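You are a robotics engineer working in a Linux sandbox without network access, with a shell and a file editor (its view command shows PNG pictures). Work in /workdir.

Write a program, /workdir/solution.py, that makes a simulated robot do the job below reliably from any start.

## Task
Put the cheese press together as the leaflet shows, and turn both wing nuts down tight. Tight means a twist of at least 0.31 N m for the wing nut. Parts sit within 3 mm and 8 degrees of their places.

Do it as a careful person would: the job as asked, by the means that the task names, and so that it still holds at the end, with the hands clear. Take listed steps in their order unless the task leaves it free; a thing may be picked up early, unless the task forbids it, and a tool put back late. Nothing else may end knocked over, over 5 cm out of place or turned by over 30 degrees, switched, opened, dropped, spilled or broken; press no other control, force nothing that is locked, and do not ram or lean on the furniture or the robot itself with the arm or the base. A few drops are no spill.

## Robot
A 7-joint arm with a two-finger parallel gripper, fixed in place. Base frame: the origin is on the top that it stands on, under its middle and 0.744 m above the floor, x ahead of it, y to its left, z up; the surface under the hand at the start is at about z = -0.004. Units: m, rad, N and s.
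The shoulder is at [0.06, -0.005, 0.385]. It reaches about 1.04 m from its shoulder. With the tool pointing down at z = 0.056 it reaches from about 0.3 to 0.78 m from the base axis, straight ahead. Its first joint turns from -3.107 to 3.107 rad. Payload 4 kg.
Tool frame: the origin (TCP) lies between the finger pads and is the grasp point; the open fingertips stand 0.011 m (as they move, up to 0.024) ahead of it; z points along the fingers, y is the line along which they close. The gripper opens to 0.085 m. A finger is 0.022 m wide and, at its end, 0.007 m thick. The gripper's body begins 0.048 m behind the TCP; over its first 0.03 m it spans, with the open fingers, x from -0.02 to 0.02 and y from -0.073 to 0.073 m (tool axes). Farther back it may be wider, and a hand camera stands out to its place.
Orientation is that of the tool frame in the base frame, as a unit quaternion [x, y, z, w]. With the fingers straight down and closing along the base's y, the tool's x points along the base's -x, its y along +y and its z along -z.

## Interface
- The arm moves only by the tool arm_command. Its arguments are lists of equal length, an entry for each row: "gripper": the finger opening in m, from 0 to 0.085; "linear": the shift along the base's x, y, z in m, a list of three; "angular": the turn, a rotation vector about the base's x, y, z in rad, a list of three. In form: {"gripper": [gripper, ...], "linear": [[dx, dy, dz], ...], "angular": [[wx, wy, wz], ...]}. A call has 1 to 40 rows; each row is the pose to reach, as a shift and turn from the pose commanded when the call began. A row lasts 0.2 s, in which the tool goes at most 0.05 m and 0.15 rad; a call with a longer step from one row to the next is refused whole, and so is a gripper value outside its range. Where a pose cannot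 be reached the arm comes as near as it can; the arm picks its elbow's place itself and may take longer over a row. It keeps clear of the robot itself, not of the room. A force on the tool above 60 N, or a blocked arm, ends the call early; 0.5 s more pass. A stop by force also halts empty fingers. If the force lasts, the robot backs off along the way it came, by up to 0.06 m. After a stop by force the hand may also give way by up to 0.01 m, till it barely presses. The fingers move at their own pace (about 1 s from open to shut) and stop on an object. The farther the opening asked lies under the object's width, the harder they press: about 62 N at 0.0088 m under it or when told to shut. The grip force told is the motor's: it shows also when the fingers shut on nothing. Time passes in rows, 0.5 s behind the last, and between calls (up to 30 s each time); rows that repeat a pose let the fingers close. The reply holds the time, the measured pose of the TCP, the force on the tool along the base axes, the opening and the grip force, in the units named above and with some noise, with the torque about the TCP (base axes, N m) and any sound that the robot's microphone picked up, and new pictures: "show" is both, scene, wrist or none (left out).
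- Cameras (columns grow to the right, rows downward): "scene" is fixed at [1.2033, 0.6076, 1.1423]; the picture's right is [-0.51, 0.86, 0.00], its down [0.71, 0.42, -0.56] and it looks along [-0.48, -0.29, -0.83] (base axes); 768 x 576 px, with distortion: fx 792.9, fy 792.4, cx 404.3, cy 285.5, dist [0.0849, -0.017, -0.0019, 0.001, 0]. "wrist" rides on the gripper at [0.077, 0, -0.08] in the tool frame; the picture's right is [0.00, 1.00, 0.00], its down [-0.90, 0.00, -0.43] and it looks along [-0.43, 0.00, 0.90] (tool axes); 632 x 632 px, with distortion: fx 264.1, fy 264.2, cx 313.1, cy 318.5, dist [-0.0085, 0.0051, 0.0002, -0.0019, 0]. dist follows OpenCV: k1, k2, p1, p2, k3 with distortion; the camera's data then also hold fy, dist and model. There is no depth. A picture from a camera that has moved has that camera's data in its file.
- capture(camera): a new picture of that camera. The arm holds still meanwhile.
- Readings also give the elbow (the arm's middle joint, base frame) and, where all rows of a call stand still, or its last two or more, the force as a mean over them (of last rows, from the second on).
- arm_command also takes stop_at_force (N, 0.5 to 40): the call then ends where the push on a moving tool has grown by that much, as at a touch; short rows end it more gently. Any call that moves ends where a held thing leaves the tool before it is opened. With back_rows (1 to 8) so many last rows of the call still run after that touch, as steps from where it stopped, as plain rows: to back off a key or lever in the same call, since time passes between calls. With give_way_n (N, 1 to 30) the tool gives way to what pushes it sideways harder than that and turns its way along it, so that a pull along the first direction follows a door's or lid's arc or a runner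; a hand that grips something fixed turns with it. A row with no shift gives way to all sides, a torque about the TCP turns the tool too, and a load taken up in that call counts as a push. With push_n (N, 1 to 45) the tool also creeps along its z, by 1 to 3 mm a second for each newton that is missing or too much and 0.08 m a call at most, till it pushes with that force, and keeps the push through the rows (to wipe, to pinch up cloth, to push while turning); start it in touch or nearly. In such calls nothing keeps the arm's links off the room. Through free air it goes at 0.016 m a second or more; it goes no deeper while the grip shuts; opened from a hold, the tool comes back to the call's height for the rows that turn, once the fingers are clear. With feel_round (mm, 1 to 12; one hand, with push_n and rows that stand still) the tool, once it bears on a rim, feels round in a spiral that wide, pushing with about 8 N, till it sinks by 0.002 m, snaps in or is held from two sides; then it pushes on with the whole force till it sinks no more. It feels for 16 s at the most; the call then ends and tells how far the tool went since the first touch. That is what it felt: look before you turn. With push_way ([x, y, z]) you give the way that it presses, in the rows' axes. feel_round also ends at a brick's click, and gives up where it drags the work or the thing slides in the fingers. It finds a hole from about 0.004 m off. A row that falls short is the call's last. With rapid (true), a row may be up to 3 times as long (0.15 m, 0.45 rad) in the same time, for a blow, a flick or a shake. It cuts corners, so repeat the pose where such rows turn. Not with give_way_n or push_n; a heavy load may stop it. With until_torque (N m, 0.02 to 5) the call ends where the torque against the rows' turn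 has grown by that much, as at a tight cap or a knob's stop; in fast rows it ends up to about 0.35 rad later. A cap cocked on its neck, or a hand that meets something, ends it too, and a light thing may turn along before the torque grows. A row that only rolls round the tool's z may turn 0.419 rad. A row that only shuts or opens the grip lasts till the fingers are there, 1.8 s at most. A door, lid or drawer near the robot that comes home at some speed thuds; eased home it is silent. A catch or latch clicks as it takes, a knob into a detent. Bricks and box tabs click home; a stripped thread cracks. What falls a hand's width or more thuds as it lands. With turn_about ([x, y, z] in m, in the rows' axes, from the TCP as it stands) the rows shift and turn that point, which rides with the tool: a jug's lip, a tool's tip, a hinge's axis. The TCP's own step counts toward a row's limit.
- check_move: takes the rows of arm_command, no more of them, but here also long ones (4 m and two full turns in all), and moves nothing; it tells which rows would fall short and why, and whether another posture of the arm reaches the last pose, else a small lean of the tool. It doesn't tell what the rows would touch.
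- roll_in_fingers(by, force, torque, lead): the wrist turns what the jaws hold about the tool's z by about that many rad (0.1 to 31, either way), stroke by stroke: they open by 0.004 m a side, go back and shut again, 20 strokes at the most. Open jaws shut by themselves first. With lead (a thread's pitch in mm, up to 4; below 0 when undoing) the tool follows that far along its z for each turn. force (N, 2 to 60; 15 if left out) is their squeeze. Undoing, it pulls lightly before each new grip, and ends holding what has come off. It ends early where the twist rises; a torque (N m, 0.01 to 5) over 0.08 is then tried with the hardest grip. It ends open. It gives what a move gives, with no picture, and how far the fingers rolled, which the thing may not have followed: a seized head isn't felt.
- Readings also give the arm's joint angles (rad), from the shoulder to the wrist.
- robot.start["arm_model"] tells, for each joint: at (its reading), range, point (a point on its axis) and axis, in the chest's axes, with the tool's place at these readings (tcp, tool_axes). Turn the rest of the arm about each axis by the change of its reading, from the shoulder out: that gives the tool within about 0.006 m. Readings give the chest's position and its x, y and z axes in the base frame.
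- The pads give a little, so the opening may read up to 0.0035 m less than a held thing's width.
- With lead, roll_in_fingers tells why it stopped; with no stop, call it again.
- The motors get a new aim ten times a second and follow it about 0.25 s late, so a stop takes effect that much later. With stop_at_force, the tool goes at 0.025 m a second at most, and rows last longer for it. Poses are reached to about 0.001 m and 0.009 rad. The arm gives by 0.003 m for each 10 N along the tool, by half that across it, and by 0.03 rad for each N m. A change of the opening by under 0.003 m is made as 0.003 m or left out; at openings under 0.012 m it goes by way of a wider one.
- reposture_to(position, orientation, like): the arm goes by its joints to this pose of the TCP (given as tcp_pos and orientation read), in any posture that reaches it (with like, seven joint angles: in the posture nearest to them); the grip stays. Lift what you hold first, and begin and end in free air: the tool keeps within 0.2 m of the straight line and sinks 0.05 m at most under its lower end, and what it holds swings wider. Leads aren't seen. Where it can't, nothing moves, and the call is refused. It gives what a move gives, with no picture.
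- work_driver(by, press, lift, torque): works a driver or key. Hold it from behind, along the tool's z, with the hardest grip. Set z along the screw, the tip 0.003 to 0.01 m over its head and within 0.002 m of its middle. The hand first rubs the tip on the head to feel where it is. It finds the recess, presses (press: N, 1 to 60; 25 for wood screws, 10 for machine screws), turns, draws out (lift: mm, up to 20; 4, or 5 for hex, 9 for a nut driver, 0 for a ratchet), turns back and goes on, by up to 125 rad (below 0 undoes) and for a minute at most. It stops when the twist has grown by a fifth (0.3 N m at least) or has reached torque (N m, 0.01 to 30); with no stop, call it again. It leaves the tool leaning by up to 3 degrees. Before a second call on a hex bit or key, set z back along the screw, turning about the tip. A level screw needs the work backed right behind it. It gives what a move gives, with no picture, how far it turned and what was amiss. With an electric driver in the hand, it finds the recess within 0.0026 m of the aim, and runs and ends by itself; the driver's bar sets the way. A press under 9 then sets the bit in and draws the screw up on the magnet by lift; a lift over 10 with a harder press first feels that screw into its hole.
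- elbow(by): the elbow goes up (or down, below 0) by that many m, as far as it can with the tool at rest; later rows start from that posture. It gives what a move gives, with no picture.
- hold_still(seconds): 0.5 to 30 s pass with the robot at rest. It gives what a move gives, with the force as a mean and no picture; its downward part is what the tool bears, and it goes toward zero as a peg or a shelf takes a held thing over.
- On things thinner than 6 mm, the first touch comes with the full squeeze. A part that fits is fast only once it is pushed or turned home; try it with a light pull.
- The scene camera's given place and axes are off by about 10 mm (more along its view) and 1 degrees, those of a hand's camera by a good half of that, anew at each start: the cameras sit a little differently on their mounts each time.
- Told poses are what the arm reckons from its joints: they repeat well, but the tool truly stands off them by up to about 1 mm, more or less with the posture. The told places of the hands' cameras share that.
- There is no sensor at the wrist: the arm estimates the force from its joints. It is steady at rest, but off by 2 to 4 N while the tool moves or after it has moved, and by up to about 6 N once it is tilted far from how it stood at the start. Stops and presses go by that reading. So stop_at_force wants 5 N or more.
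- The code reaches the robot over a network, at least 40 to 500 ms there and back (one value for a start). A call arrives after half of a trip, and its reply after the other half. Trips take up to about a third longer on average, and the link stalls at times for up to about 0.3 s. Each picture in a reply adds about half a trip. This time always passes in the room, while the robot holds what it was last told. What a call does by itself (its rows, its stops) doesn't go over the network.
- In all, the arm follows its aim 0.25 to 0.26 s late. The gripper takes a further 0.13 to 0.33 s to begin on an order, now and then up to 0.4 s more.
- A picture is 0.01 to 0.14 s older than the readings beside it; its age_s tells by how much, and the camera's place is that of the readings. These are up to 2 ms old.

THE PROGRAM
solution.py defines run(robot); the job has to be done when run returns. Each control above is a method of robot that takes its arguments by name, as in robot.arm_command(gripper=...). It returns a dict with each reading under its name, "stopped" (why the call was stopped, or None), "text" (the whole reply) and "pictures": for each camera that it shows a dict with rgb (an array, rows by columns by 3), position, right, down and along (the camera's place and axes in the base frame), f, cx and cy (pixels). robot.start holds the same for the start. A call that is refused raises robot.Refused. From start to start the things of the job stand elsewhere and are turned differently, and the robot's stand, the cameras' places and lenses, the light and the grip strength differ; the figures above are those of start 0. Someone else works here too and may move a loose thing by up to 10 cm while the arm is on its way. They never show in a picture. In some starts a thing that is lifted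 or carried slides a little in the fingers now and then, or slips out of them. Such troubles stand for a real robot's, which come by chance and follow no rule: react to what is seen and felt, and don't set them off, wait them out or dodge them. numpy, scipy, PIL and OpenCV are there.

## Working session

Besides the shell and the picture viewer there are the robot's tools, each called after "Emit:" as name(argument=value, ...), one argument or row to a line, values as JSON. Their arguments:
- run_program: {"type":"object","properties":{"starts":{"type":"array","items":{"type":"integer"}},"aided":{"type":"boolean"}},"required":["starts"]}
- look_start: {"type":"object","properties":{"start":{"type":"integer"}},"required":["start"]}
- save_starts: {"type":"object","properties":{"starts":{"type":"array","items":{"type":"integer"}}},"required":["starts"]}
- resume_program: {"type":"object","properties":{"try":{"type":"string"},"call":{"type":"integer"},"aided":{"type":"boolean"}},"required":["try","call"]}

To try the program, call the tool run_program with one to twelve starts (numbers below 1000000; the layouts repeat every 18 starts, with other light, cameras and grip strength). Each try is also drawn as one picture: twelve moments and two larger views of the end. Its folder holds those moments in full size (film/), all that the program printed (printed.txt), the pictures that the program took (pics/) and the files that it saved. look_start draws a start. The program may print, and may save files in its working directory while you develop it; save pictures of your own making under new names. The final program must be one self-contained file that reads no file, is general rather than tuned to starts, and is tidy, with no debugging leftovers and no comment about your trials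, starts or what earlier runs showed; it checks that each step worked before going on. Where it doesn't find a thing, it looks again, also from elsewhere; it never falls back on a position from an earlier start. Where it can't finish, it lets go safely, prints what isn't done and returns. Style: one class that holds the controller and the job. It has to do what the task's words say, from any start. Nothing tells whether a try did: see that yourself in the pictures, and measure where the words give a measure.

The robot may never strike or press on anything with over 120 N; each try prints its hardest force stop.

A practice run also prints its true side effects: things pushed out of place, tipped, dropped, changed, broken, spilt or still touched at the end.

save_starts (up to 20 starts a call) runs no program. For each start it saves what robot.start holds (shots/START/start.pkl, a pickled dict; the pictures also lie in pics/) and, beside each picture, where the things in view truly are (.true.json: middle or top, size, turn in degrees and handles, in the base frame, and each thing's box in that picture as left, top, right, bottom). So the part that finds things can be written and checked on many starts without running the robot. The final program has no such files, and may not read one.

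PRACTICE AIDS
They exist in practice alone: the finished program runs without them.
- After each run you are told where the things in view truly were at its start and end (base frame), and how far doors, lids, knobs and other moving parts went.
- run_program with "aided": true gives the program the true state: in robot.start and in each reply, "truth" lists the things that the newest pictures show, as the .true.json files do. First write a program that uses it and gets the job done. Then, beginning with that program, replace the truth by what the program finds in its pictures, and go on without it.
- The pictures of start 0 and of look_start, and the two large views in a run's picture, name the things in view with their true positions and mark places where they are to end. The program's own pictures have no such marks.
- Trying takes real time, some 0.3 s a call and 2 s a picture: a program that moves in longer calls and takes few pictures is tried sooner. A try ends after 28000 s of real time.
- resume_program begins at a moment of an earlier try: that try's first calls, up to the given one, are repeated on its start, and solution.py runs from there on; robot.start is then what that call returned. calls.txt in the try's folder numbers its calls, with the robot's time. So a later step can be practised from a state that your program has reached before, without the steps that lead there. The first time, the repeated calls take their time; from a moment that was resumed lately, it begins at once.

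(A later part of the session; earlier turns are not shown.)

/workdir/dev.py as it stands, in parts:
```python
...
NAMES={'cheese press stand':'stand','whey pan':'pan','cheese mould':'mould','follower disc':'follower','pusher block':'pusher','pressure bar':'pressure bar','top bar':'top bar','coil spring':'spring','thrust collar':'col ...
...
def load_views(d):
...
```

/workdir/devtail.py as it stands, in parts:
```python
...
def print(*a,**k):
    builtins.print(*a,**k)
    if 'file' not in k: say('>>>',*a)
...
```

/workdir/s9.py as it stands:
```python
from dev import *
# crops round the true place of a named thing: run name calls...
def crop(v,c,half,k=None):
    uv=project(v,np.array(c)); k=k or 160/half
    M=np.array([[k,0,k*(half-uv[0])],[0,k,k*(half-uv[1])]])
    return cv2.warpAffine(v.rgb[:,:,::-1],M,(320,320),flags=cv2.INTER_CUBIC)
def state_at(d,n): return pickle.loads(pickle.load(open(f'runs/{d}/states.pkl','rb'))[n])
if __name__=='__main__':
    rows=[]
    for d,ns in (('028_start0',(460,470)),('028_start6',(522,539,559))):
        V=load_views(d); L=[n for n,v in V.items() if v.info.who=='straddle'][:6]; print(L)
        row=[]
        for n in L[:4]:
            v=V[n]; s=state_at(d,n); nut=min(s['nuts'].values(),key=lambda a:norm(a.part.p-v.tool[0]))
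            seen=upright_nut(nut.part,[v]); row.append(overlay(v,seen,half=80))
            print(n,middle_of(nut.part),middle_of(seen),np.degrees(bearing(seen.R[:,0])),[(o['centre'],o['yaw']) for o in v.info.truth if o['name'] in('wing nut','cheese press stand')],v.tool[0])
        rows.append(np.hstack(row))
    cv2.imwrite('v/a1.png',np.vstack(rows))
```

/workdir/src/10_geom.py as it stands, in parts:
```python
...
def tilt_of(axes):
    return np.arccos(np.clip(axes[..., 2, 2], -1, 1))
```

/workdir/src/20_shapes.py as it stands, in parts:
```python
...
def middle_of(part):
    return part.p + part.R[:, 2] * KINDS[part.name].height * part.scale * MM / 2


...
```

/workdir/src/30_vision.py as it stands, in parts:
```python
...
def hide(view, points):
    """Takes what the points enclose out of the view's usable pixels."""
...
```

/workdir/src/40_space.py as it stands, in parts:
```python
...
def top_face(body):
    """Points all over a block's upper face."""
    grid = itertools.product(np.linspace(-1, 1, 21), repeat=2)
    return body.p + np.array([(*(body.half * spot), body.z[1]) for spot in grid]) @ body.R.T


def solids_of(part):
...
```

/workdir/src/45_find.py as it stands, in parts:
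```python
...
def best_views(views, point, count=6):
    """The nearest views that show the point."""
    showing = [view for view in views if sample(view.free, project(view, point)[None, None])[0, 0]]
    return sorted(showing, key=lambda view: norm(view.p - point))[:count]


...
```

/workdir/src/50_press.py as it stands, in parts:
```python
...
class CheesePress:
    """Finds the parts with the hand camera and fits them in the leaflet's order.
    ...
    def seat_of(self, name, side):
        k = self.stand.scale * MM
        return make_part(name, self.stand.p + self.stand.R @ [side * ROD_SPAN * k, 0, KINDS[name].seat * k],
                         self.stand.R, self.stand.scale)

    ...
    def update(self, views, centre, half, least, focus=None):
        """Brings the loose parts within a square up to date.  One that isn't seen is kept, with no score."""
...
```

```bash
cd /workdir && cat > s11.py <<'E'
from s9 import *
d=sys.argv[1]; a,b=map(int,sys.argv[2:4]); names=sys.argv[4:]
S=pickle.load(open(f'runs/{d}/states.pkl','rb')); W={r['n']:r for r in pickle.load(open(f'runs/{d}/views.pkl','rb'))}
last=None
for n in sorted(S):
    if a<=n<=b:
        s=pickle.loads(S[n])
        t=[(p.name[:3],np.round(middle_of(p)*1000).astype(int).tolist(),round(np.degrees(tilt_of(p.R))),round(p.score,2)) for p in s['loose'] if not names or p.name in names]
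        if t!=last: print(n, W[n]['who'] if n in W else '',t,'TRUE',[(o['centre'],o['yaw'],o['tilt']) for o in W[n]['truth'] if NAMES.get(o['name']) in names] if n in W else '')
        last=t
E
python3 s11.py 030_start17 0 200 nut; echo;  python3 s11.py 030_start13 380 700 nut;  grep -A30 -m1 "('nut', -1)" runs/030_start13/log.txt | grep -v SURVEY | cut -c1-150; echo; python3 s11.py 030_start28 480 700 nut; grep -A50 -m1 "('nut', 1)" runs/030_start28/log.txt | grep -v SURVEY | cut -c1-150
```

```text
4 get_bearings [] TRUE [([0.619, 0.349, 0.011], 51.0, 0), ([0.538, 0.44, 0.011], -129.0, 0)]
33 inspect [('nut', [618, 350, 11], 0, 0.44), ('nut', [546, 178, 8], 97, 0.37)] TRUE [([0.619, 0.349, 0.011], 51.0, 0), ([0.538, 0.44, 0.011], -129.0, 0)]
87 pick_up [('nut', [546, 178, 8], 97, 0.37), ('nut', [618, 350, 11], 0, 0.49)] TRUE [([0.619, 0.349, 0.011], 51.0, 0), ([0.538, 0.44, 0.011], -129.0, 0)]
109 pick_up [('nut', [546, 178, 8], 97, 0.37), ('nut', [618, 350, 11], 0, 0.51)] TRUE [([0.619, 0.349, 0.011], 51.0, 0), ([0.538, 0.44, 0.011], -129.0, 0)]
134 pick_up [('nut', [546, 178, 8], 97, 0.37), ('nut', [618, 350, 11], 0, 0.55)] TRUE [([0.619, 0.349, 0.011], 51.0, 0), ([0.538, 0.44, 0.011], -129.0, 0)]
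177 look_round [('nut', [546, 178, 8], 97, 0.37), ('nut', [619, 350, 11], 0, 0.54)] TRUE [([0.619, 0.349, 0.011], 51.0, 0), ([0.542, 0.445, 0.015], -126.0, 39)]
195 look_round [('nut', [619, 350, 11], 0, 0.46), ('nut', [545, 178, 7], 119, 0.34)] TRUE [([0.619, 0.349, 0.011], 51.0, 0), ([0.542, 0.445, 0.015], -126.0, 39)]

384 insert [('nut', [700, 83, 10], 0, 0.52), ('nut', [344, -44, 6], 119, 0.49)] TRUE [([0.344, -0.045, 0.005], 91.0, 119), ([0.7, 0.083, 0.01], 177.0, 0)]
390 pick_up [('nut', [700, 83, 10], 0, 0.52), ('nut', [344, -44, 6], 119, 0.56)] TRUE [([0.344, -0.045, 0.005], 91.0, 119), ([0.7, 0.083, 0.01], 177.0, 0)]
404 inspect [('nut', [700, 83, 10], 0, 0.52), ('nut', [621, -15, 6], 119, 0.42)] TRUE [([0.622, -0.016, 0.005], -156.0, 119), ([0.7, 0.083, 0.01], 177.0, 0)]
410 pick_up [('nut', [699, 83, 10], 0, 0.52), ('nut', [621, -16, 6], 119, 0.44)] TRUE [([0.622, -0.016, 0.005], -156.0, 119), ([0.7, 0.083, 0.01], 177.0, 0)]
426 inspect [('nut', [699, 83, 10], 0, 0.52), ('nut', [573, 2, 12], 14, 0.42)] TRUE [([0.575, 0.0, 0.01], -135.0, 0), ([0.7, 0.083, 0.01], 177.0, 0)]
430 inspect [('nut', [699, 83, 10], 0, 0.53), ('nut', [573, 2, 12], 14, 0.0)] TRUE [([0.575, 0.0, 0.01], -135.0, 0), ([0.7, 0.083, 0.01], 177.0, 0)]
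434 pick_up [('nut', [699, 83, 10], 0, 0.52), ('nut', [573, 2, 12], 14, 0.0)] TRUE [([0.575, 0.0, 0.01], -135.0, 0), ([0.7, 0.083, 0.01], 177.0, 0)]
445 aim [('nut', [573, 2, 12], 14, 0.0)] TRUE [([0.575, 0.0, 0.01], -135.0, 0), ([0.467, 0.086, 0.248], -104.0, 0)]
475 inspect [('nut', [173, -150, 6], 119, 0.39)] TRUE [([0.575, 0.0, 0.01], -135.0, 0), ([0.467, 0.087, 0.217], 12.0, 0)]
481 look_round [('nut', [173, -150, 6], 119, 0.0)] TRUE [([0.575, 0.0, 0.01], -135.0, 0), ([0.467, 0.087, 0.217], 12.0, 0)]
497 inspect [('nut', [798, -386, 7], 97, 0.33)] TRUE [([0.575, 0.0, 0.01], -135.0, 0), ([0.467, 0.087, 0.217], 12.0, 0)]
504 look_round [('nut', [798, -386, 7], 97, 0.0)] TRUE [([0.575, 0.0, 0.01], -135.0, 0), ([0.467, 0.087, 0.217], 12.0, 0)]
516 look_round [('nut', [279, 22, 41], 97, 0.31)] TRUE [([0.575, 0.0, 0.01], -135.0, 0), ([0.467, 0.087, 0.217], 12.0, 0)]
535 inspect [('nut', [935, -354, 6], 119, 0.4)] TRUE [([0.575, 0.0, 0.01], -135.0, 0), ([0.467, 0.087, 0.217], 12.0, 0)]
548 look_round [('nut', [935, -354, 6], 119, 0.0)] TRUE [([0.575, 0.0, 0.01], -135.0, 0), ([0.467, 0.087, 0.217], 12.0, 0)]
563 inspect [('nut', [773, -356, 7], 97, 0.41)] TRUE [([0.575, 0.0, 0.01], -135.0, 0), ([0.467, 0.087, 0.217], 12.0, 0)]
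569 look_round [('nut', [773, -356, 7], 97, 0.0)] TRUE [([0.575, 0.0, 0.01], -135.0, 0), ([0.467, 0.087, 0.217], 12.0, 0)]
583 inspect [('nut', [183, -146, 7], 97, 0.54)] TRUE [([0.575, 0.0, 0.01], -135.0, 0), ([0.467, 0.087, 0.217], 12.0, 0)]
585 inspect [('nut', [182, -141, 6], 119, 0.53)] TRUE [([0.575, 0.0, 0.01], -135.0, 0), ([0.467, 0.087, 0.217], 12.0, 0)]
604 inspect [('nut', [175, -148, 6], 119, 0.39)] TRUE [([0.575, 0.0, 0.01], -135.0, 0), ([0.467, 0.087, 0.217], 12.0, 0)]
610 inspect [('nut', [183, -141, 6], 119, 0.46)] TRUE [([0.575, 0.0, 0.01], -135.0, 0), ([0.467, 0.087, 0.217], 12.0, 0)]
627 look_round [('nut', [174, -149, 6], 119, 0.43)] TRUE [([0.575, 0.0, 0.01], -135.0, 0), ([0.467, 0.087, 0.217], 12.0, 0)]
631 inspect [('nut', [182, -141, 6], 119, 0.49)] TRUE [([0.575, 0.0, 0.01], -135.0, 0), ([0.467, 0.087, 0.217], 12.0, 0)]
651 inspect [('nut', [174, -149, 6], 119, 0.41)] TRUE [([0.575, 0.0, 0.01], -135.0, 0), ([0.467, 0.087, 0.217], 12.0, 0)]
657 inspect [('nut', [182, -141, 6], 119, 0.44)] TRUE [([0.575, 0.0, 0.01], -135.0, 0), ([0.467, 0.087, 0.217], 12.0, 0)]
676 inspect [('nut', [175, -149, 6], 119, 0.41)] TRUE [([0.575, 0.0, 0.01], -135.0, 0), ([0.467, 0.087, 0.217], 12.0, 0)]
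686 look_round [('nut', [175, -149, 6], 119, 0.0)] TRUE [([0.575, 0.0, 0.01], -135.0, 0), ([0.467, 0.087, 0.217], 12.0, 0)]
[456] ===== ('nut', -1) t 915.8
[516] >>> Setback: the nut is not in sight.
[516] RECOVER t 1035.8
[537]   seated False sc 0.27 [6.9 8.  5.9] (err [-186.7   -2.9   -4.6] yaw 12 tilt 0)
[537] ===== ('nut', -1) t 1081.6
[585] found nut [ 181.9 -140.7    6.1] yaw 4 tilt 119 sc 0.53 (err [-393.1 -140.7   -3.9] yaw -135 tilt 0)
[585] >>> Setback: there is no way to take the nut.
[585] RECOVER t 1208.7
[606]   seated False sc 0.23 [10.3 -1.5  5.6] (err [-186.7   -3.2   -4.6] yaw 12 tilt 0)
[606] ===== ('nut', -1) t 1253.5
[610] found nut [ 183.2 -140.8    6.1] yaw -2 tilt 119 sc 0.46 (err [-391.8 -140.8   -3.9] yaw -135 tilt 0)
[610] >>> Setback: there is no way to take the nut.
[610] RECOVER t 1288.9
[627] ===== ('nut', -1) t 1316.0
[631] found nut [ 182.4 -140.8    6.1] yaw 0 tilt 119 sc 0.49 (err [-392.6 -140.8   -3.9] yaw -135 tilt 0)
[631] >>> Setback: there is no way to take the nut.
[631] RECOVER t 1332.8
[653]   seated False sc 0.27 [7.  8.1 6.2] (err [-186.5   -3.2   -4.6] yaw 12 tilt 0)
[653] ===== ('nut', -1) t 1376.7
[657] found nut [ 182.2 -140.8    6.1] yaw -2 tilt 119 sc 0.44 (err [-392.8 -140.8   -3.9] yaw -135 tilt 0)
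[657] >>> Setback: there is no way to take the nut.
[657] RECOVER t 1413.8

490 inspect [('nut', [209, -219, 6], 97, 0.58), ('nut', [646, -41, 5], 119, 0.42)] TRUE [([0.647, -0.041, 0.004], 23.0, 119), ([0.815, 0.182, 0.004], 96.0, 119)]
496 pick_up [('nut', [209, -219, 6], 97, 0.58), ('nut', [647, -41, 5], 119, 0.46)] TRUE [([0.647, -0.041, 0.004], 23.0, 119), ([0.815, 0.182, 0.004], 96.0, 119)]
514 inspect [('nut', [209, -219, 6], 97, 0.58), ('nut', [624, -53, 11], 14, 0.42)] TRUE [([0.624, -0.052, 0.009], 158.0, 0), ([0.815, 0.182, 0.004], 96.0, 119)]
519 pick_up [('nut', [209, -219, 6], 97, 0.58), ('nut', [625, -52, 9], 0, 0.56)] TRUE [([0.624, -0.052, 0.009], 158.0, 0), ([0.815, 0.182, 0.004], 96.0, 119)]
527 aim [('nut', [209, -219, 6], 97, 0.58)] TRUE [([0.485, 0.028, 0.239], 65.0, 0), ([0.815, 0.182, 0.004], 96.0, 119)]
546 look_round [('nut', [209, -219, 6], 97, 0.0)] TRUE [([0.486, 0.028, 0.207], -176.0, 0), ([0.815, 0.182, 0.004], 96.0, 119)]
562 inspect [('nut', [209, -219, 6], 97, 0.56)] TRUE [([0.486, 0.028, 0.207], -176.0, 0), ([0.815, 0.182, 0.004], 96.0, 119)]
568 look_round [('nut', [209, -219, 6], 97, 0.0)] TRUE [([0.486, 0.028, 0.207], -176.0, 0), ([0.815, 0.182, 0.004], 96.0, 119)]
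582 inspect [('nut', [209, -220, 6], 97, 0.62)] TRUE [([0.486, 0.028, 0.207], -176.0, 0), ([0.815, 0.182, 0.004], 96.0, 119)]
588 look_round [('nut', [209, -220, 6], 97, 0.0)] TRUE [([0.486, 0.028, 0.207], -176.0, 0), ([0.815, 0.182, 0.004], 96.0, 119)]
600 look_round [('nut', [207, -219, 6], 97, 0.48)] TRUE [([0.486, 0.028, 0.207], -176.0, 0), ([0.815, 0.182, 0.004], 96.0, 119)]
617 look_round [('nut', [208, -220, 6], 97, 0.64)] TRUE [([0.486, 0.028, 0.207], -176.0, 0), ([0.815, 0.182, 0.004], 96.0, 119)]
621 inspect [('nut', [210, -221, 5], 119, 0.46)] TRUE [([0.486, 0.028, 0.207], -176.0, 0), ([0.815, 0.182, 0.004], 96.0, 119)]
641 inspect [('nut', [135, -353, 5], 119, 0.36)] TRUE [([0.486, 0.028, 0.207], -176.0, 0), ([0.815, 0.182, 0.004], 96.0, 119)]
652 look_round [('nut', [135, -353, 5], 119, 0.0)] TRUE [([0.486, 0.028, 0.207], -176.0, 0), ([0.815, 0.182, 0.004], 96.0, 119)]
666 inspect [('nut', [815, 182, 5], 119, 0.45)] TRUE [([0.486, 0.028, 0.207], -176.0, 0), ([0.815, 0.182, 0.004], 96.0, 119)]
670 pick_up [('nut', [815, 182, 5], 119, 0.55)] TRUE [([0.486, 0.028, 0.207], -176.0, 0), ([0.815, 0.182, 0.004], 96.0, 119)]
683 inspect [('nut', [668, 182, 5], 119, 0.42)] TRUE [([0.486, 0.028, 0.207], -176.0, 0), ([0.668, 0.183, 0.004], -135.0, 119)]
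690 pick_up [('nut', [668, 182, 5], 119, 0.46)] TRUE [([0.486, 0.028, 0.207], -176.0, 0), ([0.668, 0.183, 0.004], -135.0, 119)]
[381] ===== ('nut', 1) t 759.5
[386] found nut [711.3 145.8   5.4] yaw 120 tilt 119 sc 0.56 (err [ 0.3 -0.2  1.4] yaw 120 tilt 119)
[386]   pick direct False lean 0 skew 0 yaw 30 p [-0.  15.5  8.4]
[396]   held w 44.0 (44.0) hold [ 0.  15.3  8.5] q [ 0.17  1.27 -0.14  0.84  0.17  1.03  0.23]
[396]   set down nut [718.  182.    5.4] yaw -135 tilt 119 sc 0.00
[405] found nut [717.9 181.7   5.4] yaw -135 tilt 119 sc 0.48 (err [-0.1 -0.3  1.4] yaw -135 tilt 119)
[405]   pick direct True lean 65 skew -0 yaw -45 p [ 0.  18.9 19.9]
[418]   held w 44.0 (44.0) hold [-0.  18.9 20. ] q [ 0.84  1.48  0.26  1.09  1.12  1.02 -2.43]
[418]   set down nut [625.  147.3  11.2] yaw 0 tilt 14 sc 0.00
[419]    ! {'heard': 'thud'}
[419]    ! STOP stopped in row 26: the held thing left the tool; the commanded pose is now the measured one
[419] >>> Setback: the nut slipped out of the fingers.
[419] RECOVER t 843.0
[437] ===== ('nut', 1) t 876.1
[441] found nut [698.2 -87.6   9.5] yaw 5 tilt 0 sc 0.57 (err [ 0.2 -0.6  0.5] yaw 5 tilt 0)
[441]   pick direct True lean 0 skew 0 yaw 95 p [ 0.   0.  26.8]
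[448]   held w 44.0 (44.0) hold [-0.  -0.3 27.5] q [-0.3   1.23 -0.41  1.    0.47  0.98  1.54]
[449]    ! {'heard': 'thud'}
[449]    ! STOP stopped in row 10: the held thing left the tool; the commanded pose is now the measured one
[449] >>> Setback: the nut slipped out of the fingers.
[449] RECOVER t 908.0
[468] ===== ('nut', 1) t 940.7
[472] found nut [575.6 -67.2   5.4] yaw 32 tilt 119 sc 0.49 (err [ 0.6 -1.2  1.4] yaw -147 tilt 119)
[472]   pick direct False lean -0 skew -0 yaw -58 p [ 0.  15.5  8.4]
[483]   held w 44.0 (44.0) hold [ 0.  15.1  8.6] q [-0.04  1.    0.16  1.58 -0.24  0.58 -0.68]
[483]   set down nut [646.2 -40.8   5.4] yaw -158 tilt 119 sc 0.00
[492] found nut [647.  -41.3   5.4] yaw -157 tilt 119 sc 0.46 (err [-0.  -0.3  1.4] yaw 23 tilt 119)
[492]   pick direct True lean 65 skew -0 yaw -67 p [ 0.  18.9 19.9]
[502]   held w 44.0 (44.0) hold [-0.  18.3 20.2] q [ 0.61  1.39  0.26  1.41  1.15  0.98 -2.68]
[502]   set down nut [624.  -52.5  11.2] yaw -23 tilt 14 sc 0.00
[517] found nut [624.6 -52.2   9.5] yaw 158 tilt 0 sc 0.56 (err [ 0.6 -0.2  0.5] yaw 158 tilt 0)
[517]   pick direct True lean 0 skew 0 yaw -112 p [ 0.   0.  26.8]
[524]   held w 44.0 (44.0) hold [ 0.  -0.1 27.2] q [ 0.16  1.08  0.47  1.42 -0.61  0.78 -1.42]
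[527]   aim [486.1  27.2 219.3] stand [396.7  18.8] 5.43 deg sc 0.56 q [-0.4   0.55 -0.69  1.79  0.43  0.95  2.24]
[530]   aim [486.1  27.2 219.3] stand [396.7  18.8] 5.42 deg sc 0.61 q [-0.39  0.59 -0.66  1.82  0.46  0.9   2.22]
[538]   seated True sc 0.59 [0.3 0.4 3.6] (err [ 0.1 -0.6 -3.5] yaw -176 tilt 0)
[538] ===== ('nut', -1) t 1112.5
[600] >>> Setback: the nut is not in sight.
[600] RECOVER t 1230.7
[617] ===== ('nut', -1) t 1256.7
[621] found nut [ 210.3 -220.5    5.4] yaw 8 tilt 119 sc 0.46 (err [-275.7 -248.5 -201.6] yaw -176 tilt 0)
[621] >>> Setback: there is no way to take the nut.
[621] RECOVER t 1266.8
[643]   seated False sc 0.26 [ 3.6 -0.4  2.9] (err [-179.1  -17.3   -3.5] yaw -176 tilt 0)
```

```bash
cd /workdir && cat > s15.py <<'E'
from s9 import *
def job_at(d,n):
    job=CheesePress.__new__(CheesePress); vars(job).update(state_at(d,n)); job.stand_views=[]; return job
def prep(job,v):
    v.screens=[b for st in job.fitted if st[0]!='nut' for b in solids_of(job.seat_of(*st))]
    if job.leaflet: hide(v,top_face(job.leaflet))
    return v
if __name__=='__main__':
  rows=[]
  for d,ns,c in (('030_start13',(583,585),(0.182,-0.141,0.006)),('030_start13',range(460,476),(0.575,0,0.01)),('030_start28',range(601,618),(0.209,-0.219,0.006)),('030_start17',range(0,32),(0.538,0.44,0.011))):
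    V=load_views(d); ns=[n for n in ns if n in V]; job=job_at(d,max(ns[-1],33)); vs=best_views([prep(job,V[n]) for n in ns],np.array(c))[:4]
    row=[]
    for v in vs:
        w=Record(**vars(v)); w.rgb=(v.rgb*(0.6+0.4*v.free[...,None])).astype(np.uint8); row.append(crop(w,c,40))
    rows.append(np.hstack(row+[np.zeros((320,320,3),np.uint8)]*(4-len(row))))
  cv2.imwrite('v/a1.png',np.vstack(rows))
E
python3 s15.py
```

```text
(no output)
```

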